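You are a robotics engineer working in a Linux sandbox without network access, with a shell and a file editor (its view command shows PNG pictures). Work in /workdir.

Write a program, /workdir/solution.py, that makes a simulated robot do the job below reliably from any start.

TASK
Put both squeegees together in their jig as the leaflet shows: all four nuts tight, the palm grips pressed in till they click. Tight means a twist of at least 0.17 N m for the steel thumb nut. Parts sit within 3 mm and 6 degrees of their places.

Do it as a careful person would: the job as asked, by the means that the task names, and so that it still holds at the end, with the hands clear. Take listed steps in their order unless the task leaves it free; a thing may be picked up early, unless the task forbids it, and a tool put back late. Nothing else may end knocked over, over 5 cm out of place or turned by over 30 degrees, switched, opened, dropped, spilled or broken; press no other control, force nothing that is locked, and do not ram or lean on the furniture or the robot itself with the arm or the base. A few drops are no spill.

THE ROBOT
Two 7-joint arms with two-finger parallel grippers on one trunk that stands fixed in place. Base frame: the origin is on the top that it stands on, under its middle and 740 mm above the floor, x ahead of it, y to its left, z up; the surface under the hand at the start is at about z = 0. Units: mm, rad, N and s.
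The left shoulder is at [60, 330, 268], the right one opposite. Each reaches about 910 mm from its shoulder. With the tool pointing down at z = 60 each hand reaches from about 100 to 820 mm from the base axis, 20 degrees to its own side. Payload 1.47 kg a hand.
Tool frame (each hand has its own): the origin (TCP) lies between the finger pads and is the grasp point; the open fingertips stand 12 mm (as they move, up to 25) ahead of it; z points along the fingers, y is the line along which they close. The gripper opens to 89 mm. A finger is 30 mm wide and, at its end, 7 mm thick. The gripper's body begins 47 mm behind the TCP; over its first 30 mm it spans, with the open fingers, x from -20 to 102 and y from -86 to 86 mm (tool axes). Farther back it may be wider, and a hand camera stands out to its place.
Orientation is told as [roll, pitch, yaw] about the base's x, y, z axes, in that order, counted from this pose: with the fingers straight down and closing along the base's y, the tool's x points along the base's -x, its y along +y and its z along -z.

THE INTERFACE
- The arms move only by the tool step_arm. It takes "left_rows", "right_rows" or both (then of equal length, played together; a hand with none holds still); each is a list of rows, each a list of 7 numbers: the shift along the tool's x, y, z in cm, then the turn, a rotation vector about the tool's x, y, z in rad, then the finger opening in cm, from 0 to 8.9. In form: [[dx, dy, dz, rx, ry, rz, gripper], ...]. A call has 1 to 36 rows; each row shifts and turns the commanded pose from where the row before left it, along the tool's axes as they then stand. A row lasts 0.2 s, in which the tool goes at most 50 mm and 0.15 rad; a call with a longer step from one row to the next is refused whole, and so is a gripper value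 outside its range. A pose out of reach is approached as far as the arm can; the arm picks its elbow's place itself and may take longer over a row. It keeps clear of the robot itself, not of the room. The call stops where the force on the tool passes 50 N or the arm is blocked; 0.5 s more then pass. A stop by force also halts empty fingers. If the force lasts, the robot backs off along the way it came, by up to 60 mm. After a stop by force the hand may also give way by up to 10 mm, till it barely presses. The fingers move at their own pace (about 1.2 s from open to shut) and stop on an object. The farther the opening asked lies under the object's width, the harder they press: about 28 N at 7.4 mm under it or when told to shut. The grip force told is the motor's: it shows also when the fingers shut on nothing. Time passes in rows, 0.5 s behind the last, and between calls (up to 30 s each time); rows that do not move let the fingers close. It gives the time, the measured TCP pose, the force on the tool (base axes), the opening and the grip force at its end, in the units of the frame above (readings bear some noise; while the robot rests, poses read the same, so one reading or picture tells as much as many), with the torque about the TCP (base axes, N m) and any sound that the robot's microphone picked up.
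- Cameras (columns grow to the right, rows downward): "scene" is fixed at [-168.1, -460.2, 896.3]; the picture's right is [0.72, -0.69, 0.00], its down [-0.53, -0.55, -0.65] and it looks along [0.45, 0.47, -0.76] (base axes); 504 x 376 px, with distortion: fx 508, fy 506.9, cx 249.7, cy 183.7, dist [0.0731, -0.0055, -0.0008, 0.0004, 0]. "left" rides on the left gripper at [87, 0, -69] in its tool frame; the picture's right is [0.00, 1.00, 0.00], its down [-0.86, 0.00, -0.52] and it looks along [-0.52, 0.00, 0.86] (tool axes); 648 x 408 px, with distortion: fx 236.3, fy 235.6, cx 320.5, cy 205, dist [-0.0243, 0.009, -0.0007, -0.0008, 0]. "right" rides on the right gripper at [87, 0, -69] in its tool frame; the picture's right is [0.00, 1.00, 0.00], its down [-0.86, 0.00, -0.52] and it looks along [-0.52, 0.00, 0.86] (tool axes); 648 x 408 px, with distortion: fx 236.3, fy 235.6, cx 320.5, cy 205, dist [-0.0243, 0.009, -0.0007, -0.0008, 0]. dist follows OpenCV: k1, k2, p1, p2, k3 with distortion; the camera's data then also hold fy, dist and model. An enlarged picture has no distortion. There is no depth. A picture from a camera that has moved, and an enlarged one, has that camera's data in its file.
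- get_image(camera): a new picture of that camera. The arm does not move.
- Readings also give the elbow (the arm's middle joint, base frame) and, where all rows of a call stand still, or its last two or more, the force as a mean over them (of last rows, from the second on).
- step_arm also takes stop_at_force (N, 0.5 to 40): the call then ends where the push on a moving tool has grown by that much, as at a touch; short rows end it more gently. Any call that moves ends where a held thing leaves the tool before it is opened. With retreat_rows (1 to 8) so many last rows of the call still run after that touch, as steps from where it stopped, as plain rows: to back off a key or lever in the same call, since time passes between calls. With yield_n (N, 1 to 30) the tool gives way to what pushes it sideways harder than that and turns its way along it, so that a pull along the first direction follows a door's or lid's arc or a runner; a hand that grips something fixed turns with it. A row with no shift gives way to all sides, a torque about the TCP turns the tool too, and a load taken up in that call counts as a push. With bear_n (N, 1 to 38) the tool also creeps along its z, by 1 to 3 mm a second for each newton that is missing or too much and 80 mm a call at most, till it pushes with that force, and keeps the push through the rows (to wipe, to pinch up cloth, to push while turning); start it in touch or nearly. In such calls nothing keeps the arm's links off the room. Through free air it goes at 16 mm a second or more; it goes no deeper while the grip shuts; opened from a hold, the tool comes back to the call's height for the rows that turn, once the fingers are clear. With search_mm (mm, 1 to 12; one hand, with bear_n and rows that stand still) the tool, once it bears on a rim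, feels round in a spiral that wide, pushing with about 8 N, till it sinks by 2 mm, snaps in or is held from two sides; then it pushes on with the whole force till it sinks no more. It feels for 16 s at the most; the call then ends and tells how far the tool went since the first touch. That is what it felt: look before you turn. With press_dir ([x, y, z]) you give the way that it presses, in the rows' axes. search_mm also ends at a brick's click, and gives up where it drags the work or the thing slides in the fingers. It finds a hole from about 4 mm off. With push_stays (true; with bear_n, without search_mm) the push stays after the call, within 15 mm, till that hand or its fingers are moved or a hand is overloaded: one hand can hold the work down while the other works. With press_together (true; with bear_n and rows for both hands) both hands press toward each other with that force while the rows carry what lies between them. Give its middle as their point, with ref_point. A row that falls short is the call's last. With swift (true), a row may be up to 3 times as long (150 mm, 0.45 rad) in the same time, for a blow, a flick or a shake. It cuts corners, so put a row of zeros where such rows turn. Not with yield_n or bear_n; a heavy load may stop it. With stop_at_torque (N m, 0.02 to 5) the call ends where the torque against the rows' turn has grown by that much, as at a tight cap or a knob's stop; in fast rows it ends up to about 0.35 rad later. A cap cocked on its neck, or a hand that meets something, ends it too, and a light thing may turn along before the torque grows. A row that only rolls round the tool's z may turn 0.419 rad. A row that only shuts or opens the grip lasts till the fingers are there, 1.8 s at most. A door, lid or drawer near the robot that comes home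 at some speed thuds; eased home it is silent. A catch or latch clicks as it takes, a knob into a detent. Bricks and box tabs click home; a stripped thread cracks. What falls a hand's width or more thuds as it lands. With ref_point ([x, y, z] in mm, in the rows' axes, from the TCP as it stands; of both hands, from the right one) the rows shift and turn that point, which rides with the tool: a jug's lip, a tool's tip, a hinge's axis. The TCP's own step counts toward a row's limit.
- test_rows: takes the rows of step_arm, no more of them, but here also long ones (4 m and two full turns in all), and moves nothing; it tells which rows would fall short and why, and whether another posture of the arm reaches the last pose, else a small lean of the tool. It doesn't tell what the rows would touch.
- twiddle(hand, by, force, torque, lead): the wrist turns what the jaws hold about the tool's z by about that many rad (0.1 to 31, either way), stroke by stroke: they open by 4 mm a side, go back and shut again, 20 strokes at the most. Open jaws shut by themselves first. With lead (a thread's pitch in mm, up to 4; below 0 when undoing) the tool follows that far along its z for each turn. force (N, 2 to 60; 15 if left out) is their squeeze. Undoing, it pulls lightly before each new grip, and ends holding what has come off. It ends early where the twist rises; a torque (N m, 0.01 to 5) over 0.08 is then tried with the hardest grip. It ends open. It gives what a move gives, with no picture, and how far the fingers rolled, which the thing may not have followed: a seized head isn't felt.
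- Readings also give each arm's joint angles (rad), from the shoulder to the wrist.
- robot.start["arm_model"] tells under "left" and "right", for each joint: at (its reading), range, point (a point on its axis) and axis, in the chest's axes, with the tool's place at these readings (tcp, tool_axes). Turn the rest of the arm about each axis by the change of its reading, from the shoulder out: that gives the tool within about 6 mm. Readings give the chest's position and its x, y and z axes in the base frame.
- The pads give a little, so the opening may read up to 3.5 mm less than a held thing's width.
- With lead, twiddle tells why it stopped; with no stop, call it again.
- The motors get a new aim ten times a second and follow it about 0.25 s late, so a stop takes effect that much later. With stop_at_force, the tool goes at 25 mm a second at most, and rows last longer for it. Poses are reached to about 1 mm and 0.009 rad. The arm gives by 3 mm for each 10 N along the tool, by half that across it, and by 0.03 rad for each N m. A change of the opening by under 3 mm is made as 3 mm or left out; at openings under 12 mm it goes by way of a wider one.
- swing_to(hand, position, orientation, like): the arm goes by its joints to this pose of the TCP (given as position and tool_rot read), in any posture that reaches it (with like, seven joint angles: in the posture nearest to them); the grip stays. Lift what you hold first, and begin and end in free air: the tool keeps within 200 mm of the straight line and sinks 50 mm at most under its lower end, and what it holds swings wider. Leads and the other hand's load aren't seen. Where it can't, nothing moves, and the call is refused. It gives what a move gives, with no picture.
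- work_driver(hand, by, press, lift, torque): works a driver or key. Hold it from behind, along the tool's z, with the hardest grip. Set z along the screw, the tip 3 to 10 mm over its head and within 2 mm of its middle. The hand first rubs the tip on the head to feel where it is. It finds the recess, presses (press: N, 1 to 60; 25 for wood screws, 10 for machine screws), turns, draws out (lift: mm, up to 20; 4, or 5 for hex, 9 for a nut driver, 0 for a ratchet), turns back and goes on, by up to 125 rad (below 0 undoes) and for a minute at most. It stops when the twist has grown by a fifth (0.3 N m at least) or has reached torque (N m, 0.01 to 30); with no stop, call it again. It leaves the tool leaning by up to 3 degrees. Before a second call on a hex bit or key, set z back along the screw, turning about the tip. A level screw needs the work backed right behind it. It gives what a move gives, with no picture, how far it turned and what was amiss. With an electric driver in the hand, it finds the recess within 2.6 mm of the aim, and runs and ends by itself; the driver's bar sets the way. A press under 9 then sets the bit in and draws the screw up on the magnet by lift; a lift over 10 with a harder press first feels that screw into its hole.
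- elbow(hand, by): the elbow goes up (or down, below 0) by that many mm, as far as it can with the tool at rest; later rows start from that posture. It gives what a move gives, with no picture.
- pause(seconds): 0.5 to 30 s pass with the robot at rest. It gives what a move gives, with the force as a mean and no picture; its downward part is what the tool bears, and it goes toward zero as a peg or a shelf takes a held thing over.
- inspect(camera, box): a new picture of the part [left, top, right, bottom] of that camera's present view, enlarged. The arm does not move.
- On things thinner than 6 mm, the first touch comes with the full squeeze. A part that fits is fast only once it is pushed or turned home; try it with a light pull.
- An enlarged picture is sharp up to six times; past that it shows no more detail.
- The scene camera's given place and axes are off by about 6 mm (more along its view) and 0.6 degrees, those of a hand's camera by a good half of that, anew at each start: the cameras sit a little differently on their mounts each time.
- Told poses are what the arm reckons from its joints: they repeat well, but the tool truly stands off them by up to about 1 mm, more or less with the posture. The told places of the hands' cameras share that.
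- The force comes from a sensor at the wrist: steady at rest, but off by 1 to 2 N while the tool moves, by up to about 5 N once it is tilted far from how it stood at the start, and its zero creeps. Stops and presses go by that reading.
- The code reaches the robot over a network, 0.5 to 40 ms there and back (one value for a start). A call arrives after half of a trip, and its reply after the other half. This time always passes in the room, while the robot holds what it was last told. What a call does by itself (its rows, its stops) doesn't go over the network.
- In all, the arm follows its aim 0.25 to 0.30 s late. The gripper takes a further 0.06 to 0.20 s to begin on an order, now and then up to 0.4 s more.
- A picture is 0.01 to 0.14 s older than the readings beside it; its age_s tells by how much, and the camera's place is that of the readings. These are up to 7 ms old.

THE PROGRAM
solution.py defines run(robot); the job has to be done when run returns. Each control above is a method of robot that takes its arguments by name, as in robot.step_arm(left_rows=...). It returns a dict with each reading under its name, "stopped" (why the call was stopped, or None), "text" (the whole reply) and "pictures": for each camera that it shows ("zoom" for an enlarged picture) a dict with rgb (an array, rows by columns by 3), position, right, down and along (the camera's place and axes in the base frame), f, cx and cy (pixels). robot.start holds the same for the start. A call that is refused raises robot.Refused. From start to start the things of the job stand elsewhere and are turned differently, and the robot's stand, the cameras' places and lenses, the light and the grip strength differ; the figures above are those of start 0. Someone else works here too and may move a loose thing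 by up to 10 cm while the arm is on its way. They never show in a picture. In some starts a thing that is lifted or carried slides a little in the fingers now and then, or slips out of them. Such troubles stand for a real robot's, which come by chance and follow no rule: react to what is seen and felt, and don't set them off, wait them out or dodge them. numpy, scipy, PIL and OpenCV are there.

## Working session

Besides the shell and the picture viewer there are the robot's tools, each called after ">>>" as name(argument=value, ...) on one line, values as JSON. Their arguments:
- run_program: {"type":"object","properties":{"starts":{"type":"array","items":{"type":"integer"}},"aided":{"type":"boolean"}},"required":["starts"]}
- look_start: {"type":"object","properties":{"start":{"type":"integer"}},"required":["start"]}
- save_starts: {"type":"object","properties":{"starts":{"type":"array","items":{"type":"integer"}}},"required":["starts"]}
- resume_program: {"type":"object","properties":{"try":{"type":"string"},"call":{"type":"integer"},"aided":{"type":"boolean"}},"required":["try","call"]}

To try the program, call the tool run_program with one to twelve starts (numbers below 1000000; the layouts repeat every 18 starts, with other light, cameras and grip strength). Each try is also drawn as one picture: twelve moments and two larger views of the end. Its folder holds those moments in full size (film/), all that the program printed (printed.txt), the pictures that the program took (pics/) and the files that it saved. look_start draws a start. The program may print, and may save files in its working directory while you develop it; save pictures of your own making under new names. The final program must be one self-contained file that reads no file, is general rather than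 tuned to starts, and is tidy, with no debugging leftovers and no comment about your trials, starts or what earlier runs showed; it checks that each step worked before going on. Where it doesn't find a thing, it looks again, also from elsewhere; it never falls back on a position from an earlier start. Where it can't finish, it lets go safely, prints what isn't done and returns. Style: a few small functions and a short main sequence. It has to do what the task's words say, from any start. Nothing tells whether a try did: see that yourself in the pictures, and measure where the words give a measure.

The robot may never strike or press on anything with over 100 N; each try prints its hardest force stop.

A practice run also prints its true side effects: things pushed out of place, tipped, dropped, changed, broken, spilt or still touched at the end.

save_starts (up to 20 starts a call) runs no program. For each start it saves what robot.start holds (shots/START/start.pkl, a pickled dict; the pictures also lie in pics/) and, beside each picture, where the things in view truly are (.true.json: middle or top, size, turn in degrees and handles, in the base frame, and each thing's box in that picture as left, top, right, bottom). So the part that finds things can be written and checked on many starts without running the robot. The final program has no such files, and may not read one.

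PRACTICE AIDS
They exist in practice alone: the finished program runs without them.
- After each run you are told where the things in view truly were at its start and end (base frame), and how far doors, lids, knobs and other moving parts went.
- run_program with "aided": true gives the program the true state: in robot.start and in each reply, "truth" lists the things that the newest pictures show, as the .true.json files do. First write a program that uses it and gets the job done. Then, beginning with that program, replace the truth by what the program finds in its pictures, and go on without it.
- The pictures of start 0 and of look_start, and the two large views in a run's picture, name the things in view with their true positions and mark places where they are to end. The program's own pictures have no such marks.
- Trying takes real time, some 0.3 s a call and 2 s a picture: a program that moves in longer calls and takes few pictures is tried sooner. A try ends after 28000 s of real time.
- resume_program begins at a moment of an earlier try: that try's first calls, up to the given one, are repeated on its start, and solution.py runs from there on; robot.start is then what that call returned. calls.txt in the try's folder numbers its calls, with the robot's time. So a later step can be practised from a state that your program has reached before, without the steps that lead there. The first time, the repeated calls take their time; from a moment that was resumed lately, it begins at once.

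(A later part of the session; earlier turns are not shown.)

```bash
cd /workdir && cat src/e_plan.py src/f_main.py
```

```text
# ---------------------------------------------------------------- choosing the arm and the grasp

Hold = namedtuple("Hold", "cost tool slant")     # the tool in the thing's frame; the thing's slant when set aside
Move = namedtuple("Move", "arm frame hold goal seat")
FINGER_ROOM = 14.0
SHELVES = (-97, -58, JIG_TOP), (97, -58, JIG_TOP)     # free places on the jig, for a change of grasp


def pads_at(point, width, yaw, pitch, along=None):
    """The tool's pose with the pads over the point, and their lowest corner at its height.
    along is the place across the pads that meets the thing."""
    tool, tip = tool_pose([0, 0, 0], yaw, pitch), tip_reach(width)
    along = np.clip(-25 * pitch, -9, 9) if along is None else along
    offset = carry(tool, [along, 0, tip - 4])
    offset[2] = carry(tool, [-15 * np.sign(pitch), 0, tip])[2]
    return shifted(tool, point - offset)


def holds(thing):
    """The ways to take hold of a thing. A nut that doesn't stand on its collar is to be turned over."""
    y, height, width = thing.kind.hold
    if thing.kind is not NUT:
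        return [Hold(abs(x) / 20 + 10 * abs(pitch), pads_at([x, y, height], width, yaw, pitch), 0)
                for x in (0, -22, 22) for yaw in (0, np.pi) for pitch in (0, -0.35, 0.35)]
    if thing.frame[2, 2] > 0.7:
        return [Hold(-10 * pitch, pads_at([0, 0, height + 6 * pitch], width, 0, pitch), 0) for pitch in (0, -0.3, -0.5)]
    if thing.frame[2, 2] < -0.7:
        head_down = inv(pose(UP * NUT_HEIGHT, spin([0, np.pi, 0])))
        return [Hold(0, head_down @ pads_at([0, 0, 2.5], width, 0, 1.05), np.pi / 2 + 0.35)]
    lying = inv(pose([-12, 0, width / 2], spin([0, np.pi / 2, 0])))
    return [Hold(0, lying @ pads_at([0, 0, 3], width, np.pi, -0.17, along=-5), 0.35)] + [
        Hold(30 - 10 * pitch, lying @ pads_at([0, 0, 3], width, yaw, pitch), np.pi / 2)
        for yaw in (0, np.pi) for pitch in (0, -0.3, -0.5)]


def equals(kind, frame):
    """The poses that differ from this one only by a turn that the thing doesn't show."""
    count = 12 if kind is NUT and abs(frame[2, 2]) > 0.7 else 2 if kind.reversible else 1
    return [frame @ flat([0, 0, 0], 2 * np.pi * k / count) for k in range(count)]


def shelf_poses(cell, kind, slant):
    """The ways in which a thing can be set aside on the jig, at this slant."""
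    if kind not in (NUT, PALM_GRIP):
        return []
    yaws = (-np.pi / 2, np.pi / 2) if kind is PALM_GRIP else (0, np.pi) if slant > 1 else np.arange(12) * np.pi / 6
    half = kind.size[2] / 2
    return [cell.assembly[0].frame @ flat(shelf, yaw) @ pose(UP * (half + 3 * (slant > 0)), spin([0, slant, 0]))
            @ pose(-UP * half) for shelf in SHELVES for yaw in yaws]


def ranked(cell, arm, kind, hold, places):
    """The places (a pose, a height above it, and a tag) at which the hand has room with this hold,
    the best first, each with its cost in front."""
    balls, found = hand_balls(kind.hold[2] + FINGER_ROOM), []
    for frame, height, tag in places:
        tool = shifted(frame @ hold.tool, UP * height)
        cost = arm.effort(tool)
        over_table = carry(tool, balls[:, :3])[:, 2] - 1.1 * balls[:, 3]
        if cost < np.inf and over_table.min() > -1 and gap(balls, tool, cell.leaflet + cell.assembly) > 0.5:
            near = [guess for guess in cell.guesses if guess.score > 0.5
                    and np.linalg.norm(guess.middle() - tool[:3, 3]) < 250]
            found.append((cost + 0.5 * max(0, 10 - gap(balls, tool, near)), frame, tool, tag))
    return sorted(found, key=lambda place: place[0])


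def best_move(cell, thing, choices):
    """The easiest move of the thing that an arm can make, or None. choices gives for each hold
    the places to which it may go."""
    options, sources = [], [(frame, 0, None) for frame in equals(thing.kind, thing.frame)]
    for arm, (hold, places) in itertools.product(cell.arms, choices):
        picks = ranked(cell, arm, thing.kind, hold, sources)
        puts = ranked(cell, arm, thing.kind, hold, places) if picks else []
        if puts:
            options.append((hold.cost + picks[0][0] + puts[0][0] + 0.3 * (arm is not cell.busy), arm, hold, picks, puts))
    for _, arm, hold, picks, puts in sorted(options, key=lambda option: option[0]):
        pick = next((place for place in picks if cell.way(arm, place[2])), None)
        put = pick and next((place for place in puts if cell.way(arm, place[2])), None)
        if put:
            return Move(arm, pick[1], hold, put[1], put[3])
    return None


def plan(cell, thing, seats):
    """A move that takes the thing to one of the seats, or else to a place where it lies handier."""
    kind, ways = thing.kind, holds(thing)
    direct = ways if kind is not NUT else ways[:1] if thing.frame[2, 2] > 0.7 else []
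    places = [(frame, seat.entry, seat) for seat in seats for frame in equals(kind, seat.frame())]
    move = best_move(cell, thing, [(hold, places) for hold in direct]) or best_move(
        cell, thing, [(hold, [(frame, 2, None) for frame in shelf_poses(cell, kind, hold.slant)]) for hold in ways])
    if move is None:
        raise Trouble(f"no arm can take the {kind.name} to its place")
    return move


# ---------------------------------------------------------------- moving parts

TIGHT = 0.26    # N m


class Seat:
    """Where a part belongs, in the frame of the thing that takes it. It first meets that thing at entry
    (mm above its place), and is surely caught by it below caught. finish makes it fast."""

    def __init__(self, kind, base, at, entry, caught, finish):
        self.kind, self.base, self.at = kind, base, at
        self.entry, self.caught, self.finish = entry, caught, finish
        self.part = None

    def frame(self):
        return self.base.frame @ pose(self.at)


def pick(cell, thing, move):
    """Takes hold of the thing and lifts it, after a last look at where it lies."""
    arm, kind = move.arm, thing.kind
    cell.go(arm, shifted(move.frame @ move.hold.tool, UP * 45))
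    arm.grip(kind.hold[2] + FINGER_ROOM)
    frame, score = fit(kind.shape, move.frame, [arm.view(thing.corners(12))], 4, lying_play(0.3, 0.002), cell.solids())
    if score < kind.clear - 0.05:
        raise Trouble(f"the {kind.name} is no longer where it was")
    if kind is NUT and abs(frame[2, 2]) > 0.7:
        frame = pose(frame[:3, 3], move.frame[:3, :3])
    grasp = frame @ move.hold.tool
    arm.home_in(shifted(grasp, UP * 40))
    if arm.lower_to(grasp[2, 3], step=3):
        if arm.tool[2, 3] > grasp[2, 3] + 2.5:
            raise Trouble(f"something is in the way of the fingers at the {kind.name}")
        arm.move(shifted(arm.aim, UP * 1.5))
    arm.grip(0)
    if not arm.holds(kind):
        arm.grip(min(89, max(arm.width, kind.hold[2]) + FINGER_ROOM))
        raise Trouble(f"the fingers missed the {kind.name}")
    arm.load, thing.frame = Thing(kind, inv(arm.tool) @ frame), frame
    arm.rise()


def set_down(cell, arm, frame):
    """Puts the load down gently at this pose."""
    put = frame @ inv(arm.load.frame)
    cell.go(arm, shifted(put, UP * 25))
    arm.lower_to(put[2, 3] - 20)
    cell.guesses.append(Thing(arm.load.kind, arm.tool @ arm.load.frame, 2.0))
    arm.let_go()
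    arm.rise()


def sight_seat(cell, arm, seat, turn):
    """Looks past the load at its seat, from beside it, and corrects where both are thought to be."""
    base, views = seat.base, []
    over = raised(seat.frame() @ turn @ inv(arm.load.frame))
    for side in (-55, 55, -25, 25, 0):
        if len(views) < 2 and cell.visit(arm, raised(over @ pose([-25, side, 0]))):
            views.append(arm.view(np.vstack([base.corners(5), carry(arm.tool, arm.load.corners(8))])))
    others = [thing.solid() for thing in cell.assembly if thing is not base]
    frame, score = fit(base.kind.shape, base.frame, views, 4, lying_play(0.5, 0.001), others) if views else (None, 0)
    if score > base.kind.clear - 0.05:
        base.frame = frame
    return score > base.kind.clear - 0.05


def insert(cell, arm, seat, goal):
    """Lowers the load into its seat till that has caught it, and lets go."""
    turn, load = inv(seat.frame()) @ goal, arm.load
    for twist in (0, 0.008, -0.008, 0):
        if not sight_seat(cell, arm, seat, turn):
            cell.follow_jig()
            continue
        put = lambda: seat.frame() @ turn @ flat([0, 0, 0], twist) @ inv(load.frame)
        cell.go(arm, shifted(put(), UP * (seat.entry + 20)))
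        arm.view(carry(arm.tool, load.corners(8)))
        arm.home_in(shifted(put(), UP * (seat.entry + 8)))
        arm.lower_to(put()[2, 3] - 3)
        if arm.tool[2, 3] > put()[2, 3] + seat.caught - 1:
            arm.press(10, 1, search_mm=4)
        if arm.tool[2, 3] < put()[2, 3] + seat.caught:
            arm.move(shifted(arm.aim, UP * 0.5))
            frame = arm.tool @ load.frame
            arm.let_go()
            return frame
        arm.rise()
    raise Trouble(f"the {seat.kind.name} does not go into its place")


def push(cell, arm, seat, frame, point, force):
    """Bears on a point of the part's top with shut fingers. Tells whether the part is down in its seat then."""
    arm.rise()
    arm.grip(0)
    yaw = lean_and_yaw(arm.aim[:3, :3] @ FINGERS_DOWN)[1]
    tool = tool_pose(carry(seat.frame(), [*point, seat.kind.size[2] + tip_reach(0)]), yaw)
    cell.go(arm, shifted(tool, UP * (seat.entry + 12)))
    if arm.lower_to(tool[2, 3] - 3):
        arm.press(force, 2)
    height = arm.tool[2, 3] - tool[2, 3]
    arm.rise()
    return abs(height) < 2.5


def leave(cell, arm, seat, frame):
    """A holder lies in its pocket by its own weight."""
    return True


def push_down(cell, arm, seat, frame):
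    """Pushes a rubber or a strip down its studs."""
    y = STUD_Y - seat.at[1]
    return any(push(cell, arm, seat, frame, (x, y), 10) for x in (0, -18, 18))


def press_till_click(cell, arm, seat, frame):
    arm.heard_click = False
    return any(push(cell, arm, seat, frame, (x, 0), 38) and arm.heard_click for x in (0, -12, 12))


def tighten(cell, arm, seat, frame):
    """Screws the nut down, with the hand upright over the stud, till the twist has twice risen to TIGHT."""
    yaw = lean_and_yaw(arm.aim[:3, :3] @ FINGERS_DOWN)[1]
    arm.home_in(pads_at(frame[:3, 3] + UP * NUT.hold[1], NUT.hold[2], yaw, 0))
    stops = 0
    for _ in range(8):
        stopped = arm.twist(3 if stops else 31, TIGHT)
        stops = stops + 1 if "rose to the torque" in stopped else 0
        if stops == 2 or "hold nothing" in stopped:
            break
    return stops == 2


def check_seat(cell, seat):
    """The part as the pictures show it at its seat, and whether it sits in its place."""
    kind, place = seat.kind, seat.frame()
    frame, score = fit(kind.shape, place, cell.look(Thing(kind, place), 12), 4, lying_play(3, 0.03), cell.solids())
    frame = levelled(kind, frame)
    sits = np.linalg.norm(frame[:3, 3] - place[:3, 3]) < 2.5 and frame[2, 2] > np.cos(0.04)
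    return Thing(kind, frame, score), sits and score > kind.clear - 0.05


def bring(cell, thing, seats):
    """Moves the thing into one of the seats and makes it fast, or sets it aside for a better grasp."""
    move = plan(cell, thing, seats)
    arm, seat = move.arm, move.seat
    pick(cell, thing, move)
    if seat is None:
        return set_down(cell, arm, move.goal)
    thing.frame = insert(cell, arm, seat, move.goal)
    fast = seat.finish(cell, arm, seat, thing.frame)
    arm.rise()
    part, sits = check_seat(cell, seat)
    if not (fast and sits):
        raise Trouble(f"the {seat.kind.name} is not fast in its place")
    seat.part = part
    cell.assembly.append(part)


def recover(cell, thing):
    """After a mishap with the thing: puts it back if it is still held, and notes where to look for it."""
    arm = cell.busy
    if arm.load and arm.holds(thing.kind):
        arm.rise()
        return set_down(cell, arm, thing.frame)
    if arm.load:
        thing.frame = at_height(levelled(thing.kind, arm.tool @ arm.load.frame), 10)
        arm.let_go()
    arm.rise()
    cell.guesses.append(Thing(thing.kind, thing.frame, 2.0))


def fill(cell, *seats):
    """Puts a part into each of these seats, which are all of one kind."""
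    for _ in range(4 + 4 * len(seats)):
        thing = cell.find(seats[0].kind)
        try:
            bring(cell, thing, [seat for seat in seats if not seat.part])
        except Trouble as trouble:
            print(f"{trouble}: trying again")
            recover(cell, thing)
        if all(seat.part for seat in seats):
            return
    raise Trouble(f"the {seats[0].kind.name} could not be fitted")


# ---------------------------------------------------------------- the job

def assemble(cell):
    cell.get_ready()
    jig = cell.find(JIG)
    cell.assembly.append(jig)
    holders = {}
    for size in ("long", "short"):
        pocket = Seat(HOLDERS[size], jig, (0, POCKET_Y[size], JIG_TOP), 5, 3.5, leave)
        fill(cell, pocket)
        holders[size] = pocket.part
    for size, holder in holders.items():
        fill(cell, Seat(RUBBERS[size], holder, (0, STUD_Y - 9, LIP), 27, 22, push_down))
    for size, holder in holders.items():
        fill(cell, Seat(STRIPS[size], holder, (0, STUD_Y, LIP + 9), 18, 13, push_down))
    fill(cell, *[Seat(NUT, holder, (x, STUD_Y, LIP + 17), 10, 8.7, tighten)
                 for size, holder in holders.items() for x in stud_xs(LENGTHS[size])])
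    fill(cell, *[Seat(PALM_GRIP, holder, (0, SOCKET_Y, BLOCK), 4, 3.3, press_till_click) for holder in holders.values()])


def run(robot):
    cell = Cell(robot)
    try:
        assemble(cell)
        print("Both squeegees are put together.")
    except Trouble as trouble:
        print(f"Not finished: {trouble}.")
    cell.use(None)
```

```bash
cd /workdir && cat t_log.py t_opt.py t_slip.py dev.py mont.py show_truth.py; ls runs; ls runs/016_start17 runs/016_start17/pics | head -50; nproc; free -g
```

```text
import pickle, time, traceback
np.set_printoptions(precision=1,suppress=True,linewidth=200)
LOG=[None]; SPY=[None]; CELL_=[None]; SEATS=[]; RESUME=None; SAVE_ALL=False
def log(*a):
    if LOG[0] is None: LOG[0]=open('log.txt','w')
    print(f'[{SPY[0].n} {SPY[0].t:.0f}s]',*a,file=LOG[0],flush=True)
def show(T):
    l,y=lean_and_yaw(T[:3,:3]); return f"{T[:3,3]} y{np.degrees(y):.1f}"+(f" lean{np.degrees(l[:2])}" if np.abs(l).max()>0.003 else '')
def showtool(T): return show(T@pose(axes=FINGERS_DOWN))
def delta(T): return f"{T[:3,3]}r{np.degrees(turn_of(T))}"
def overlay(view,items):
    im=view.rgb[:,:,::-1].copy()
    for shape,frame in items:
        p,t,w=shape.seen_from(carry(inv(frame),view.camera[:3,3])); p=carry(frame,p)
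        ok=np.ones(len(p),bool) if any(s is shape for s,_ in view.screens) else view.shows(p)
        for u,v in view.project(p[ok]): cv2.circle(im,(int(u*16),int(v*16)),12,(0,0,255),-1,cv2.LINE_AA,4)
    return im
def save(views,items,name):
    if views: cv2.imwrite(f'o{SPY[0].n:04d}_{name.replace(" ","_")}.jpg',np.hstack([overlay(v,items)[:400,:640] for v in views[:2]]))
class Spy:
    def __init__(s,robot): s.r=robot; s.start=robot.start; s.Refused=robot.Refused; s.truth=[]; s.n=0; s.t=0; s.counts=defaultdict(int)
    def __getattr__(s,name):
        def call(**k):
            s.n+=1; s.counts[name]+=1; r=getattr(s.r,name)(**k); s.t=r.get('t',s.t); s.last=r
            if r.get('pictures'): s.truth=r.get('truth',[])
            extra=' / '.join(l[:170] for l in r['text'].split('\n') if not l.startswith(('left_','right_','chest','t:','truth')))
            if name=='twiddle' or 'bear_n' in k or (r.get('stopped') and 'stop_at_force' not in k) or 'heard' in r['text'] or 'short' in r['text'] and name=='step_arm':
                log('     ~',name,{a:b for a,b in k.items() if 'rows' not in a and a not in('press_dir','hand','lead')},'|',extra.replace('; the commanded pose is now the measured one',''))
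            return r
        return call
def truth(thing):
    w=thing.kind.name.split(); T=[t for t in SPY[0].truth if all(x in t['name'] for x in w)]
    if not T: return ''
    t=min(T,key=lambda t:np.linalg.norm(thing.middle()-t['centre']))
    return f"| true d{thing.middle()-t['centre']} y{t['yaw']} tilt{t['tilt']}"
def patch(owner,name):
    def deco(f):
        old=getattr(owner,name) if owner else globals()[name]; new=lambda *a,**k:f(old,*a,**k)
        setattr(owner,name,new) if owner else globals().__setitem__(name,new)
    return deco
LOOKS=[[]]
@patch(Arm,'view')
def _(old,arm,*a):
    v=old(arm,*a); LOOKS[0]=LOOKS[0][-1:]+[v]; return v
@patch(None,'calibrate')
def _(old,shape,frame,views):
    e,f,s=old(shape,frame,views); log('calib',len(views),delta(e),show(f),round(s,2)); return e,f,s
@patch(Cell,'survey')
def _(old,cell):
    old(cell); log('survey',[show(l.frame) for l in cell.leaflet],'; '.join(f"{k.name[:8]} "+' '.join(f"{g.score:.2f}" for g in cell.likeliest(k)[:5 if k is NUT else 3 if k is PALM_GRIP else 2]) for k in KINDS))
@patch(Cell,'examine')
def _(old,cell,guess,others):
    t=old(cell,guess,others)
    log('examine',guess.kind.name,guess.middle().round(),round(guess.score,2),cell.busy.side,'->',t and f"{show(t.frame)} sc {t.score:.2f} {truth(t)}")
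    if t is None or SAVE_ALL: save(LOOKS[0],[(t or guess).solid()],'examine')
    return t
@patch(None,'plan')
def _(old,cell,thing,seats):
    n=SPY[0].n; m=old(cell,thing,seats); log(' plan',m.arm.side,'cost',m.hold.cost,'from',showtool(m.frame@m.hold.tool),'to',showtool(m.goal@m.hold.tool),'seat' if m.seat else 'ASIDE','calls',SPY[0].n-n); return m
@patch(None,'pick')
def _(old,cell,thing,move):
    try: old(cell,thing,move)
    except Trouble: save(LOOKS[0][-1:],[thing.solid()],'pick'); raise
    log('  picked: refit',delta(inv(move.frame)@thing.frame),'w',move.arm.width,'hold off',delta(move.arm.load.frame@move.hold.tool))
@patch(Arm,'watch_load')
def _(old,arm,view):
    f=arm.load.frame; old(arm,view); d=pose_change(f,arm.load.frame); odd=np.abs(d[:3]).max()>1.5 or np.abs(d[3:]).max()>0.015 or arm.load.score<0.55
    if odd or np.abs(d[:3]).max()>0.25: log('   in hand',d[:3],np.degrees(d[3:]),round(arm.load.score,2),'SLID' if odd else '')
    if odd or SAVE_ALL: save([view],[(arm.load.kind.shape,view.tool@arm.load.frame)],'held')
@patch(None,'sight_seat')
def _(old,cell,arm,seat,turn):
    f=seat.base.frame; ok=old(cell,arm,seat,turn); log('  sight',ok,delta(inv(f)@seat.base.frame),'sc',round(LASTFIT[0],2),'load sc',round(arm.load.score,2)); CUR[0]=(seat,turn)
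    if not ok or SAVE_ALL: save(LOOKS[0],[seat.base.solid()],'sight')
    return ok
LASTFIT=[0]; CUR=[None]
@patch(None,'fit')
def _(old,*a,**k):
    r=old(*a,**k); LASTFIT[0]=r[1]; return r
def rel(arm):
    if arm.load and CUR[0] and CUR[0][0].kind is arm.load.kind: return 'part vs seat '+delta(inv(CUR[0][0].frame()@CUR[0][1])@arm.tool@arm.load.frame)
    return f'z {arm.tool[2,3]:.1f}'
@patch(Arm,'lower_to')
def _(old,arm,height,**k):
    t=old(arm,height,**k)
    if t or arm.load: log('   lowered',t,f'over goal {arm.tool[2,3]-height:.1f}',rel(arm),'F',SPY[0].last[f'{arm.side}_contact_force'])
    return t
@patch(Arm,'press')
def _(old,arm,*a,**k):
    z=arm.tool[2,3]; t=old(arm,*a,**k); log('   pressed',f'dz {arm.tool[2,3]-z:.1f}',rel(arm)); return t
@patch(Arm,'twist')
def _(old,arm,*a,**k):
    p=arm.tool[:3,3]; t=old(arm,*a,**k); log('   twisted',arm.tool[:3,3]-p,arm.tool[:3,3],'j7',arm.joints[6]); return t
@patch(None,'check_seat')
def _(old,cell,seat):
    p,ok=old(cell,seat); log('  check',ok,(inv(seat.frame())@p.frame)[:3,3],f'tilt {np.degrees(np.arccos(min(1,p.frame[2,2]))):.1f} sc {p.score:.2f}',truth(p))
    if not ok or SAVE_ALL: save(LOOKS[0],[p.solid()],'check')
    return p,ok
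@patch(None,'recover')
def _(old,cell,thing):
    log('TROUBLE',traceback.format_exc().strip().split('\n')[-1]); old(cell,thing)
ALL=KINDS+[LEAFLET]
pack=lambda things:[(ALL.index(t.kind),t.frame,t.score) for t in things]
unpack=lambda rows:[Thing(ALL[k],f,s) for k,f,s in rows]
@patch(Cell,'find')
def _(old,cell,kind):
    if RESUME and kind is JIG and cell.assembly: return cell.assembly.pop(0)
    pickle.dump(dict(guesses=pack(cell.guesses),leaflet=pack(cell.leaflet),assembly=pack(cell.assembly),surveys=cell.surveys,busy=cell.arms.index(cell.busy),
        arms=[{k:getattr(a,k) for k in('aim','opening','told_mount','mount_error')} for a in cell.arms],done=[s.part and cell.assembly.index(s.part) for s in SEATS]),open(f'state{SPY[0].n:04d}.pkl','wb'))
    log('FIND',kind.name); return old(cell,kind)
@patch(Seat,'__init__')
def _(old,seat,*a,**k):
    old(seat,*a,**k); SEATS.append(seat)
    if RESUME and len(SEATS)<=len(STATE['done']) and STATE['done'][len(SEATS)-1]: seat.part=STATE['things'][STATE['done'][len(SEATS)-1]]
    if RESUME: CELL_[0].assembly=CELL_[0].assembly if len(SEATS)>1 else list(STATE['things'])
@patch(None,'fill')
def _(old,cell,*seats):
    if not all(s.part for s in seats): old(cell,*seats)
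@patch(Cell,'get_ready')
def _(old,cell):
    CELL_[0]=cell
    if not RESUME: return old(cell)
    STATE['things']=unpack(STATE['assembly']); cell.assembly=list(STATE['things']); cell.guesses=unpack(STATE['guesses']); cell.leaflet=unpack(STATE['leaflet']); cell.surveys=STATE['surveys']; cell.busy=cell.arms[STATE['busy']]
    for a,d in zip(cell.arms,STATE['arms']): a.__dict__.update(d)
STATE={}
@patch(None,'run')
def _(old,robot):
    t0=time.time(); spy=SPY[0]=Spy(robot)
    if RESUME:
        folder=f'/workdir/runs/{RESUME[0]}'; STATE.update(pickle.load(open(f'{folder}/state{RESUME[1]:04d}.pkl','rb'))); spy.n=RESUME[1]
        spy.start={**pickle.load(open(f'{folder}/first.pkl','rb')),**{k:v for k,v in robot.start.items() if k not in('pictures','truth')}}
    pickle.dump(dict(spy.start),open('first.pkl','wb'))
    try: old(spy)
    finally: log('END',dict(spy.counts),f'real {time.time()-t0:.0f}s')
SAVE_ALL=True
import pickle
np.set_printoptions(precision=2,suppress=True,linewidth=200)
def run(robot):
    first=pickle.load(open('/workdir/runs/015_start17/first.pkl','rb')); now=robot.start
    robot.start={**first,**{k:v for k,v in now.items() if k not in('pictures','truth')}}
    a=Arm(robot,'right'); a.opening=0.0
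    def go(dz,n,still=3):
        r=a.read(robot.step_arm(right_rows=[[0,0,-dz/n/10,0,0,0,0]]*n+a.still(still)))
        print(f"dz {dz} in {n}: t {r['t']} z {a.tool[2,3]} w {a.width} grip {r['right_grasp_force']} F {r['right_contact_force']} T {r['right_wrist_torque']} {r['stopped']}")
        return r['stopped']
    print(a.tool[:3,3],a.width,now['right_grasp_force'])
    robot.inspect(camera='right',box=[200,120,440,280])
    for dz,n in ((10,3),(20,4),(37,6),(-55,8),(55,8),(-55,4),(55,4),(-55,2),(55,2),(-55,2),(55,2),(-55,2),(55,2),(-55,2),(55,2)):
        if go(dz,n): break
    robot.inspect(camera='right',box=[200,120,440,280])
import pickle,glob
for f in ('a_geom','b_vision','b_models','b_search','c_arm','d_cell','e_plan','f_main'): exec(open(f'/workdir/src/{f}.py').read())
np.set_printoptions(precision=2,suppress=True,linewidth=170)
def mkview(e,err=np.eye(4)):
    tool=camera_frame(e['pic'])@inv(e['mount'])
    return View(e['pic'],err,tool,[(finger_shape(e['width']),tool)])
def overlay(view,items,scale=1):
    im=cv2.resize(view.rgb[:,:,::-1].copy(),None,fx=scale,fy=scale,interpolation=cv2.INTER_CUBIC)
    for shape,frame in items:
        p,t,w=shape.seen_from(carry(inv(frame),view.camera[:3,3])); p=carry(frame,p); ok=view.shows(p)
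        for u,v in (view.project(p[ok])+0.5)*scale-0.5: cv2.circle(im,(int(u*16),int(v*16)),12,(0,0,255),-1,cv2.LINE_AA,4)
    return im
def montage(ims,cols,name='v/m1.png'):
    H=max(i.shape[0] for i in ims); W=max(i.shape[1] for i in ims); M=np.zeros(((len(ims)+cols-1)//cols*H,cols*W,3),np.uint8)
    for k,i in enumerate(ims): M[k//cols*H:k//cols*H+i.shape[0],k%cols*W:k%cols*W+i.shape[1]]=i
    cv2.imwrite(name,M)
def true_frame(t):
    return flat([*t['centre'][:2],t['foot_top_z'][0]],np.radians(t['yaw']))
def show(T):
    l,y=lean_and_yaw(T[:3,:3]); return f"{T[:3,3]} yaw {np.degrees(y):.2f} lean {np.degrees(l[:2])}"
def calibrate_dev(shape,frame,views,verbose=False):
    err=np.eye(4)
    own=[fit(shape,frame,[v],reach=12,play=(6,0.01))[0] for v in views]
    from scipy.optimize import least_squares
    corners=np.array(list(itertools.product(*shape.boxes[0].T)))
    def res(x):
        E=pose(x[:3],spin(x[3:6])); T=nudged(frame,np.r_[x[6:8],0,0,0,x[8]])
        return np.r_[np.concatenate([(carry(v.told@E@inv(v.camera)@o,corners)-carry(T,corners)).ravel() for v,o in zip(views,own)]),x[3:6]*200]
    x=least_squares(res,np.zeros(9),loss='soft_l1',x_scale=[1,1,1,.01,.01,.01,1,1,.01]).x
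    err=pose(x[:3],spin(x[3:6])); frame=nudged(frame,np.r_[x[6:8],0,0,0,x[8]])
    if verbose: print('  coarse',x[:3],np.degrees(x[3:6]))
    for width in (2,1.5,1,0.7,0.5,0.4,0.3,0.3):
        for v in views: v.camera=v.told@err
        points,slopes,weights,strength,owner=gather(shape,frame,views,2*width+1,())
        offset,clear=crests(strength,2*width+1,width)
        cams=np.array([v.camera for v in views])[owner]; across=slopes[:,:3]
        Jc=-np.hstack([np.einsum('ni,nij->nj',a,cams[:,:3,:3]) for a in(across,np.cross(points-cams[:,:3,3],across))])
        J=np.hstack([Jc,slopes]); trust=weights*clear/(1+(offset/width)**2)**2
        K=np.diag(np.array([4,4,4,.005,.005,.005,30,30,0.003,.00002,.00002,1])**-2.)*4
        step=np.linalg.solve((J.T*trust)@J+K,J.T@(trust*offset)-K@np.r_[err[:3,3],turn_of(err),np.zeros(6)])
        err=err@pose(step[:3],spin(step[3:6])); frame=nudged(frame,step[6:])
    for v in views: v.camera=v.told@err
    return err,frame
def load(s,run='007'): return pickle.load(open(f'runs/{run}_start{s}/data.pkl','rb'))
def calibs(D,verbose=False):
    out={}
    for side in('left','right'):
        es=[e for e in D['data'] if e['side']==side and e['tag'].startswith('calib')]
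        t=[t for t in D['truth'] if t['name']==es[0]['tag'][6:]][0]
        shape=plate_shape(t['size'][0],48,9,9); views=[mkview(e) for e in es]
        err,frame=calibrate_dev(shape,true_frame(t),views,verbose); out[side]=err
        if verbose:
            print(side,err[:3,3],np.degrees(turn_of(err)),'part',show(frame),t['centre'])
            for v in views:
                T,sc=fit(shape,frame,[v],reach=1,play=(3,0.02)); d=inv(frame)@T; print('     ',d[:3,3],np.degrees(turn_of(d)),round(sc,2))
    return out

def kind_for(name):
    size='long' if 'long' in name or 'green' in name else 'short'
    for key,K in (('holder',HOLDERS),('strip',STRIPS),('rubber',RUBBERS)):
        if key in name: return K[size]
    return {'squeegee jig':JIG,'steel thumb nut':NUT,'palm grip':PALM_GRIP}.get(name)
import cv2, numpy as np, sys
out,cols=sys.argv[1],int(sys.argv[2])
I=[cv2.imread(f) for f in sys.argv[3:]]
H=max(i.shape[0] for i in I); W=max(i.shape[1] for i in I)
rows=(len(I)+cols-1)//cols
M=np.zeros((rows*H,cols*W,3),np.uint8)
for k,i in enumerate(I):
    M[k//cols*H:k//cols*H+i.shape[0],k%cols*W:k%cols*W+i.shape[1]]=i
    cv2.putText(M,sys.argv[3+k].split('/')[-1][:-4],(k%cols*W+4,k//cols*H+14),0,0.5,(0,255,255),1)
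cv2.imwrite(out,M)
import json,sys,glob,pickle
short={'green squeegee rubber':'green','leaflet':'leaf','long clamp strip':'Lstrip','long squeegee holder':'Lhold','orange squeegee rubber':'orange','palm grip':'grip','short clamp strip':'Sstrip','short squeegee holder':'Shold','squeegee jig':'jig','squeegees parts board':'board','steel thumb nut':'nut'}
for s in map(int,sys.argv[1:]):
    T={}
    for c in ('scene','left','right'):
        for t in json.load(open(f'shots/{s}/pics/000_{c}.true.json'))['things']:
            T[(t['name'],tuple(t['centre']))]=t
    st=pickle.load(open(f'shots/{s}/start.pkl','rb'))
    r=lambda v:[int(round(x)) for x in v]
    print('start',s,'L',r(st['left_position']),'R',r(st['right_position']),'cam',r(st['pictures']['scene']['position']))
    print('  '+'; '.join(f"{short.get(T[k]['name'],T[k]['name'])} {','.join(map(str,r(T[k]['centre'])))} y{T[k]['yaw']:.0f}"+(f" TILT{T[k]['tilt']}" if T[k]['tilt'] else '') for k in sorted(T)))
002_start0
003_start0
004_start0
005_start0
006_start0
006_start2
007_start12
007_start13
007_start15
007_start17
007_start2
007_start8
008_start14
009_start14
010_start14
011_start14
012_start14
013_start14
014_start12
015_start12
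015_start14
015_start17
015_start2
016_start17
runs/016_start17:
calls.txt
film
film.png
pics
printed.txt
solution.py

runs/016_start17/pics:
196_zoom.json
196_zoom.png
201_zoom.json
201_zoom.png
2
               total        used        free      shared  buff/cache   available
Mem:               3           0           3           0           0           3
Swap:              0           0           0
```

```bash
cd /workdir && cat runs/016_start17/printed.txt; python mont.py v/m1.png 2 runs/016_start17/pics/196_zoom.png runs/016_start17/pics/201_zoom.png; grep -n -E "picked|TROUBLE|plan|in hand" runs/015_start1[247]/log.txt | cut -c1-230 | head -90
```

```text
[ 505.2 -413.2   41.6] 44.9 27.5
dz 10 in 3: t 250.4 z 51.1 w 44.9 grip 27.2 F [0.1, -0.3, -2.1] T [0.04, 0.01, -0.01] None
dz 20 in 4: t 252.4 z 71.1 w 44.9 grip 27.8 F [-0.2, -1.0, -2.0] T [0.15, -0.04, 0.0] None
dz 37 in 6: t 253.7 z 99.1 w 26.0 grip 1.5 F [-0.2, -0.2, -0.2] T [0.04, -0.03, 0.0] stopped in row 5 (right hand): the held thing left the tool; the commanded pose is now the measured one
runs/015_start12/log.txt:9:[118 166s]  plan left cost 1.1 from [490.3 737.6  40.4] y-49.9 lean[-0.5  4.3] to [253.1 350.8  49. ] y-89.7 seat calls 2
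runs/015_start12/log.txt:10:[129 185s]   picked: refit [0.1 0.4 0. ]r[-0.  -0.  -0.2] w 45.4 hold off [-0.2 -0.2  0.2]r[0.2 0.  0.1]
runs/015_start12/log.txt:11:[132 190s]    in hand [-0.4 -0.1 -0.1] [-0.  0. -0.] 0.73 
runs/015_start12/log.txt:23:[156 223s] TROUBLE <run_path>.Trouble: the left arm falls short of its goal
runs/015_start12/log.txt:27:[169 240s]  plan left cost 0.0 from [502.7 722.   39.2] y130.1 lean[-0.1  3.9] to [253.2 320.4  49.7] y90.3 seat calls 2
runs/015_start12/log.txt:28:[173 246s] TROUBLE <run_path>.Trouble: the long holder is no longer where it was
runs/015_start12/log.txt:32:[191 262s]  plan left cost 0.0 from [584.1 709.7  31.4] y125.3 lean[-1.4  2. ] to [253.2 320.4  49.7] y90.3 seat calls 2
runs/015_start12/log.txt:33:[198 275s]   picked: refit [ 0.7  0.4 -0. ]r[-0.  -0.  -0.1] w 45.4 hold off [0.5 0.1 0.3]r[-0.3 -0.2  0.1]
runs/015_start12/log.txt:34:[201 280s]    in hand [-1.7 -0.7 -0.1] [-0.   0.  -0.1] 0.7 SLID
runs/015_start12/log.txt:35:[204 282s]    in hand [-0.2 -0.3 -0.1] [ 0.   0.  -0.1] 0.71 
runs/015_start12/log.txt:40:[214 307s]    in hand [-0.2 -0.2 -1.8] [ 0.  -0.1 -0. ] 0.82 SLID
runs/015_start12/log.txt:54:[255 395s] TROUBLE <run_path>.Trouble: the long holder slipped out of the fingers
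runs/015_start12/log.txt:57:[263 402s]  plan left cost 1.1 from [255.9 297.3  54.8] y90.8 to [253.6 296.9  49.3] y90.3 seat calls 2
runs/015_start12/log.txt:58:[271 417s]   picked: refit [0.1 0.1 0. ]r[-0.   0.  -0.2] w 44.6 hold off [-0.   0.3 -0.2]r[-0.1  0.1 -0. ]
runs/015_start12/log.txt:59:[274 419s]    in hand [-1.6 -1.1 -0.1] [-0.   0.  -0.1] 0.76 SLID
runs/015_start12/log.txt:60:[277 421s]    in hand [-0.4 -0.1 -0.1] [ 0.  0. -0.] 0.79 
runs/015_start12/log.txt:65:[287 447s]    in hand [-0.3 -0.2 -0.2] [ 0.  0. -0.] 0.78 
runs/015_start12/log.txt:75:[315 507s] TROUBLE <run_path>.Trouble: the long holder slipped out of the fingers
runs/015_start12/log.txt:78:[323 514s]  plan left cost 0.0 from [310.4 344.1  54.8] y90.4 to [253.2 320.9  49.4] y90.4 seat calls 2
runs/015_start12/log.txt:79:[331 529s]   picked: refit [0.7 0.  0. ]r[-0.   0.  -0.2] w 44.6 hold off [ 0.1  1.  -0.9]r[-0.1 -0.2 -0. ]
runs/015_start12/log.txt:80:[334 531s]    in hand [-0.8 -0.2 -0.1] [-0.  0. -0.] 0.51 SLID
runs/015_start12/log.txt:81:[337 533s]    in hand [ 0.2 -0.4 -3.2] [ 0.   0.2 -0. ] 0.59 SLID
runs/015_start12/log.txt:86:[347 558s]    in hand [-1.  -0.8  1.3] [-0.  -0.2 -0. ] 0.71 
runs/015_start12/log.txt:87:[350 560s]    in hand [-0.2 -0.3  0.3] [-0. -0. -0.] 0.81 
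runs/015_start12/log.txt:96:[373 613s]    in hand [-0.  -0.1  4.6] [ 0.  -0.1 -0. ] 0.78 SLID
runs/015_start12/log.txt:101:[383 639s] TROUBLE <run_path>.Trouble: the long holder does not go into its place
runs/015_start12/log.txt:105:[395 653s]  plan left cost 1.1 from [311.1 320.9  54.8] y90.5 to [253.4 293.5  49.4] y90.3 seat calls 2
runs/015_start12/log.txt:106:[403 668s]   picked: refit [0.1 0.2 0. ]r[-0.   0.  -0.1] w 44.6 hold off [ 0.3 -0.7 -0.4]r[ 0.1 -0.3  0.1]
runs/015_start12/log.txt:107:[406 669s]    in hand [-1.8 -0.2 -0.2] [ 0.  0. -0.] 0.79 SLID
runs/015_start12/log.txt:117:[433 726s] TROUBLE <run_path>.Trouble: the long holder slipped out of the fingers
runs/015_start12/log.txt:121:[451 742s]  plan left cost 0.0 from [265.2 323.2  54.8] y94.4 to [251.4 321.1  49.4] y93.1 seat calls 2
runs/015_start12/log.txt:122:[459 757s]   picked: refit [ 0.1 -0.1  0. ]r[-0.   0.  -0.2] w 44.6 hold off [-0.   0.1 -0.6]r[-0.2  0.1  0.2]
runs/015_start12/log.txt:123:[462 759s]    in hand [-1.4 -1.  -0.1] [ 0.   0.  -0.1] 0.78 
runs/015_start12/log.txt:124:[465 761s]    in hand [-0.4 -0.1 -0.1] [ 0.   0.  -0.1] 0.81 
runs/015_start12/log.txt:141:[519 879s] TROUBLE <run_path>.Trouble: the long holder does not go into its place
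runs/015_start12/log.txt:145:[531 892s]  plan left cost 0.0 from [266.7 321.6  54.8] y94.4 to [253.3 326.8  49.5] y90.3 seat calls 2
runs/015_start12/log.txt:146:[539 907s]   picked: refit [0.4 0.2 0. ]r[-0.   0.  -0.2] w 44.6 hold off [-0.2 -0.3  0.4]r[-0.3  0.  -0. ]
runs/015_start12/log.txt:147:[542 909s]    in hand [-1.7 -0.6 -0.2] [ 0.  0. -0.] 0.79 SLID
runs/015_start12/log.txt:152:[555 936s]    in hand [ 0.1 -0.   2.9] [ 0.   0.1 -0. ] 0.8 SLID
runs/015_start12/log.txt:157:[571 968s]    in hand [ 0.1 -0.  -2.1] [0.  0.1 0. ] 0.82 SLID
runs/015_start12/log.txt:162:[584 995s]    in hand [-0.  -0.  -2.5] [ 0.  -0.4 -0. ] 0.83 SLID
runs/015_start12/log.txt:167:[594 1021s] TROUBLE <run_path>.Trouble: the long holder does not go into its place
runs/015_start14/log.txt:11:[181 262s]  plan left cost 0.0 from [487.1 331.3  42.2] y94.8 to [301.7 -20.4  48.7] y90.1 seat calls 2
runs/015_start14/log.txt:12:[189 277s]   picked: refit [-0.1  1.3  0. ]r[-0.   0.  -0.1] w 44.8 hold off [-0.4 -0.  -0.3]r[ 0.1  0.  -0.2]
runs/015_start14/log.txt:13:[192 281s]    in hand [0.  0.8 0. ] [0.  0.1 0. ] 0.72 
runs/015_start14/log.txt:14:[195 283s]    in hand [0.3 0.6 0. ] [ 0.   0.  -0.1] 0.76 
runs/015_start14/log.txt:17:[197 285s] TROUBLE <run_path>.Trouble: the long holder slipped out of the fingers
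runs/015_start14/log.txt:20:[206 292s]  plan left cost 0.0 from [293.4 -10.7  57.3] y88.4 to [305.5 -14.9  48.6] y90.1 seat calls 2
runs/015_start14/log.txt:21:[214 306s]   picked: refit [0.5 1.  0. ]r[-0.   0.  -0.1] w 45.2 hold off [0.4 0.6 1. ]r[-0.2  0.1  0.2]
runs/015_start14/log.txt:22:[217 308s]    in hand [ 0.3  0.7 -0. ] [ 0.  0. -0.] 0.75 
runs/015_start14/log.txt:27:[233 340s]    in hand [-0.1 -0.1 -2.4] [ 0.   0.5 -0.1] 0.77 SLID
runs/015_start14/log.txt:32:[249 372s]    in hand [-0.1 -0.  -2.1] [ 0.   0.5 -0. ] 0.78 SLID
runs/015_start14/log.txt:41:[275 431s] TROUBLE <run_path>.Trouble: the long holder does not go into its place
runs/015_start14/log.txt:45:[288 445s]  plan left cost 0.0 from [294.5 -10.5  57.3] y88.6 to [305.5 -13.9  48.1] y90.1 seat calls 2
runs/015_start14/log.txt:46:[299 462s]   picked: refit [0.6 1.1 0. ]r[-0.  0.  0.] w 44.8 hold off [0.2 0.3 1.2]r[-0.2 -0.1 -0. ]
runs/015_start14/log.txt:47:[302 464s]    in hand [ 0.5  1.  -0.1] [ 0.  0. -0.] 0.76 
runs/015_start14/log.txt:52:[315 493s]    in hand [-0.1 -0.  -2.5] [ 0.   0.4 -0. ] 0.76 SLID
runs/015_start14/log.txt:57:[328 521s]    in hand [-0.1 -0.  -2.5] [ 0.   0.4 -0. ] 0.77 SLID
runs/015_start14/log.txt:66:[351 576s] TROUBLE <run_path>.Trouble: the long holder does not go into its place
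runs/015_start14/log.txt:70:[363 588s]  plan left cost 0.0 from [295.5 -10.4  57.6] y88.3 to [305.8 -14.2  47.9] y89.8 seat calls 2
runs/015_start14/log.txt:71:[374 605s]   picked: refit [0.6 1.3 0. ]r[-0.   0.  -0.1] w 44.8 hold off [ 0.1  0.  -0.6]r[ 0.1  0.1 -0.1]
runs/015_start14/log.txt:72:[377 607s]    in hand [ 0.6  1.2 -0. ] [ 0.  0. -0.] 0.73 
runs/015_start14/log.txt:73:[380 610s]    in hand [0.2 0.3 0. ] [ 0.   0.  -0.1] 0.76 
runs/015_start14/log.txt:78:[390 635s]    in hand [-0.2  0.  -2.5] [ 0.   0.4 -0. ] 0.78 SLID
runs/015_start14/log.txt:83:[409 670s]    in hand [0.2 0.1 3. ] [ 0.  -0.1 -0. ] 0.77 SLID
runs/015_start14/log.txt:88:[419 695s]    in hand [-0.3 -0.  -2.7] [0.  0.5 0. ] 0.78 SLID
runs/015_start14/log.txt:93:[432 725s] TROUBLE <run_path>.Trouble: the long holder does not go into its place
runs/015_start14/log.txt:97:[445 739s]  plan left cost 0.0 from [295.4  -9.5  57.2] y88.3 to [305.7 -13.7  47.8] y90.2 seat calls 2
runs/015_start14/log.txt:98:[456 757s]   picked: refit [0.6 0.9 0. ]r[-0.   0.  -0.1] w 44.8 hold off [-0.2  0.5  0.9]r[ 0.   0.2 -0.1]
runs/015_start14/log.txt:99:[459 759s]    in hand [ 0.6  0.8 -0. ] [ 0.  0. -0.] 0.76 
runs/015_start14/log.txt:101:[465 763s]    in hand [0.1 0.  3.2] [ 0.   0.2 -0. ] 0.77 SLID
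runs/015_start14/log.txt:105:[472 787s]    in hand [-0.1 -0.  -2.4] [0.  0.6 0. ] 0.77 SLID
runs/015_start14/log.txt:111:[484 814s] TROUBLE <run_path>.Trouble: the long holder slipped out of the fingers
runs/015_start14/log.txt:115:[502 829s]  plan left cost 0.0 from [340.6  -0.8  57.6] y89.7 to [305.7 -15.1  47.7] y89.7 seat calls 2
runs/015_start14/log.txt:116:[513 846s]   picked: refit [ 0.5  1.  -0. ]r[-0.   0.  -0.1] w 44.8 hold off [ 0.2  0.  -0.4]r[-0.1 -0.1 -0. ]
runs/015_start14/log.txt:117:[516 848s]    in hand [ 0.5  1.1 -0. ] [ 0.  0. -0.] 0.73 
runs/015_start14/log.txt:118:[519 850s]    in hand [ 0.2  0.3 -0. ] [ 0.   0.  -0.1] 0.74 
runs/015_start14/log.txt:123:[532 880s]    in hand [-0.2 -0.  -2.4] [ 0.   0.2 -0. ] 0.79 SLID
runs/015_start14/log.txt:128:[547 911s]    in hand [-0.1 -0.  -1.2] [ 0.   0.4 -0. ] 0.78 
runs/015_start14/log.txt:137:[573 968s] TROUBLE <run_path>.Trouble: the long holder does not go into its place
runs/015_start14/log.txt:141:[586 982s]  plan left cost 0.0 from [341.6  -0.4  57.4] y89.4 to [305.4 -13.3  47.7] y90.0 seat calls 2
runs/015_start14/log.txt:142:[594 996s]   picked: refit [0.5 1.1 0. ]r[-0.   0.  -0.1] w 44.8 hold off [0.3 0.  0. ]r[-0.3  0.1  0.1]
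runs/015_start14/log.txt:143:[597 998s]    in hand [ 0.6  1.  -0.1] [ 0.  0. -0.] 0.76 
runs/015_start14/log.txt:144:[600 1000s]    in hand [ 0.2  0.3 -0. ] [ 0.   0.  -0.1] 0.75 
runs/015_start14/log.txt:149:[613 1030s]    in hand [-0.2 -0.1 -2.6] [ 0.   0.6 -0. ] 0.77 SLID
runs/015_start14/log.txt:154:[627 1059s]    in hand [-0.1 -0.  -1.2] [ 0.   0.4 -0. ] 0.77 
runs/015_start14/log.txt:161:[648 1096s] TROUBLE <run_path>.Trouble: the long holder slipped out of the fingers
runs/015_start14/log.txt:164:[657 1103s]  plan left cost 0.0 from [309.8 -15.4  57.2] y90.3 to [307.3 -14.4  47.9] y90.5 seat calls 2
runs/015_start14/log.txt:165:[668 1120s]   picked: refit [0.7 0.8 0. ]r[-0.  0. -0.] w 45.2 hold off [0.3 0.2 0.6]r[0.  0.3 0.4]
runs/015_start14/log.txt:166:[671 1122s]    in hand [ 0.3  0.9 -0. ] [ 0.  0. -0.] 0.72 
```

View /workdir/v/m1.png

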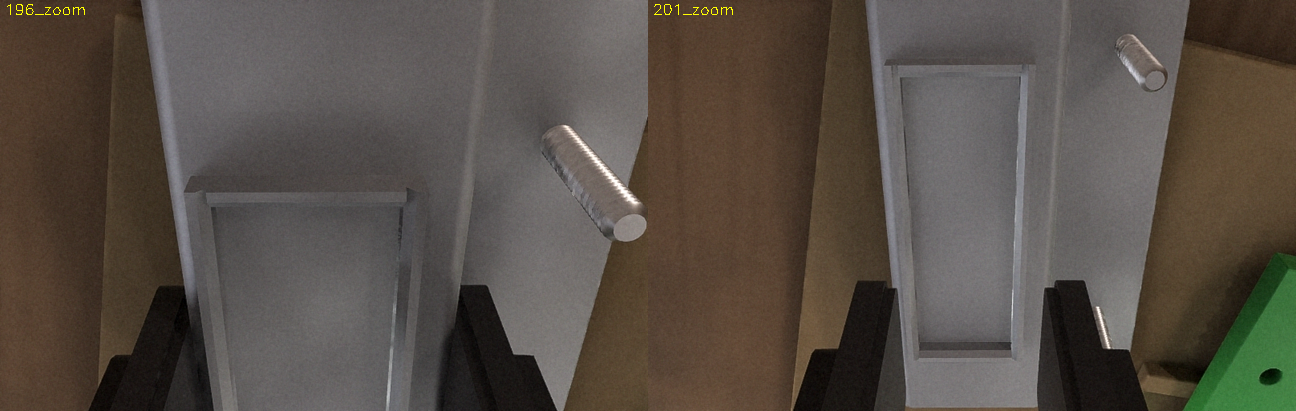

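```bash
cd /workdir && for s in 12 14 17 2; do echo == $s; grep -n -B4 "TROUBLE.*slipped" runs/015_start$s/log.txt | cut -c1-200; done
```

```text
== 12
50-[253 377s]    lowered True over goal 9.3 part vs seat [-0.1 -0.3  6.3]r[ 0.1 -0.2  0.1] F [0.2, 0.0, -2.3]
51-[254 394s]      ~ step_arm {'bear_n': 10, 'search_mm': 4} | left  the left tool went since the first touch: [-0.5, 1.0, 0.0]
52-[254 394s]    pressed dz -0.2 part vs seat [ 1.6 -0.3  6.1]r[ 0.  -0.2  1.1]
53-[255 395s]      ~ step_arm {} | left  stopped in row 5 (left hand): the held thing left the tool
54:[255 395s] TROUBLE <run_path>.Trouble: the long holder slipped out of the fingers
--
71-[311 486s]    lowered True over goal 8.7 part vs seat [ 0.2 -0.   5.7]r[-0.1  0.  -0.4] F [0.4, 0.4, -2.3]
72-[312 504s]      ~ step_arm {'bear_n': 10, 'search_mm': 4} | left  the left tool went since the first touch: [0.8, -0.8, 0.0]
73-[312 504s]    pressed dz 0.1 part vs seat [-0.6 -1.7  5.7]r[-0.1  0.1 -0.9]
74-[315 507s]      ~ step_arm {} | left  stopped in row 7 (left hand): the held thing left the tool
75:[315 507s] TROUBLE <run_path>.Trouble: the long holder slipped out of the fingers
--
113-[429 706s]    lowered True over goal 8.9 part vs seat [ 0.1 -0.5  5.9]r[-0.2  0.2  0.4] F [0.5, 0.2, -2.5]
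114-[430 724s]      ~ step_arm {'bear_n': 10, 'search_mm': 4} | left  the left tool went since the first touch: [0.2, 1.1, 0.0]
115-[430 724s]    pressed dz -0.6 part vs seat [ 1.1 -1.9  5.4]r[-0.2 -0.1 -0.5]
116-[433 726s]      ~ step_arm {} | left  stopped in row 4 (left hand): the held thing left the tool
117:[433 726s] TROUBLE <run_path>.Trouble: the long holder slipped out of the fingers
== 14
13-[192 281s]    in hand [0.  0.8 0. ] [0.  0.1 0. ] 0.72 
14-[195 283s]    in hand [0.3 0.6 0. ] [ 0.   0.  -0.1] 0.76 
15-[195 283s]   sight True [ 5.4 -3.9 -0.2]r[-0. -0. -0.] sc 0.61 load sc 0.76
16-[197 285s]      ~ step_arm {} | left  stopped in row 5 (left hand): the held thing left the tool
17:[197 285s] TROUBLE <run_path>.Trouble: the long holder slipped out of the fingers
--
107-[480 794s]    lowered True over goal 12.8 part vs seat [-0.2 -0.4  9.8]r[-0.   0.1  0.4] F [-0.6, -0.3, -1.9]
108-[481 812s]      ~ step_arm {'bear_n': 10, 'search_mm': 4} | left  the left tool went since the first touch: [1.0, 0.4, -2.4]
109-[481 812s]    pressed dz -2.9 part vs seat [-0.  -1.4  6.9]r[ 0.1 -0.1  0.8]
110-[484 814s]      ~ step_arm {} | left  stopped in row 5 (left hand): the held thing left the tool
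111:[484 814s] TROUBLE <run_path>.Trouble: the long holder slipped out of the fingers
--
157-[639 1088s]      ~ step_arm {'bear_n': 10, 'search_mm': 4} | left  the left tool went since the first touch: [0.8, -0.2, 0.0]
158-[639 1088s]    pressed dz -0.2 part vs seat [-1.2 -1.1  9.4]r[-0.1  0.1  0.4]
159-[646 1094s]   sight True [ 0.1 -0.1  0. ]r[ 0.   0.  -0.1] sc 0.58 load sc 0.77
160-[648 1096s]      ~ step_arm {} | left  stopped in row 7 (left hand): the held thing left the tool
161:[648 1096s] TROUBLE <run_path>.Trouble: the long holder slipped out of the fingers
== 17
17-[149 220s] FIND short holder
18-[156 231s] examine short holder [ 490. -416.   24.] 0.78 right -> [ 490.7 -416.8    8.9] y-76.9 sc 0.80 | true d[ 1.7 -0.8  0.9] y-77.0 tilt0
19-[158 231s]  plan right cost 0.0 from [ 505.3 -413.4   40.9] y103.1 to [291.1 -63.4  50.3] y-179.8 seat calls 2
20-[169 250s]      ~ step_arm {} | right  stopped in row 5 (right hand): the held thing left the tool
21:[169 250s] TROUBLE <run_path>.Trouble: the short holder slipped out of the fingers
22-[170 251s] FIND short holder
23-[175 257s] examine short holder [ 490. -417.   27.] 2.0 right -> [ 491.5 -417.7    8.7] y-76.6 sc 0.79 | true d[ 1.5 -0.7  0.7] y-77.0 tilt0
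24-[177 257s]  plan right cost 0.0 from [ 506.1 -414.2   40.7] y103.4 to [291.1 -63.4  50.3] y-179.8 seat calls 2
25-[185 271s]      ~ step_arm {} | right  stopped in row 4 (right hand): the held thing left the tool
26:[185 271s] TROUBLE <run_path>.Trouble: the short holder slipped out of the fingers
== 2
87-[434 616s] FIND thumb nut
88-[439 620s] examine thumb nut [ 263. -578.   11.] 2.0 right -> [ 262.2 -568.9   11.1] y-86.3 lean[89.8  5.9] sc 0.80 | true d[-0.2  1.1  0.1] y3.0 tilt90
89-[441 620s]  plan right cost 0 from [ 263.6 -589.4   29.9] y93.7 lean[9.7 0.6] to [299.8 -16.2  47. ] y150.0 lean[-30.1 -52.1] ASIDE calls 2
90-[449 636s]      ~ step_arm {} | right  stopped in row 5 (right hand): the held thing left the tool
91:[449 636s] TROUBLE <run_path>.Trouble: the thumb nut slipped out of the fingers
```

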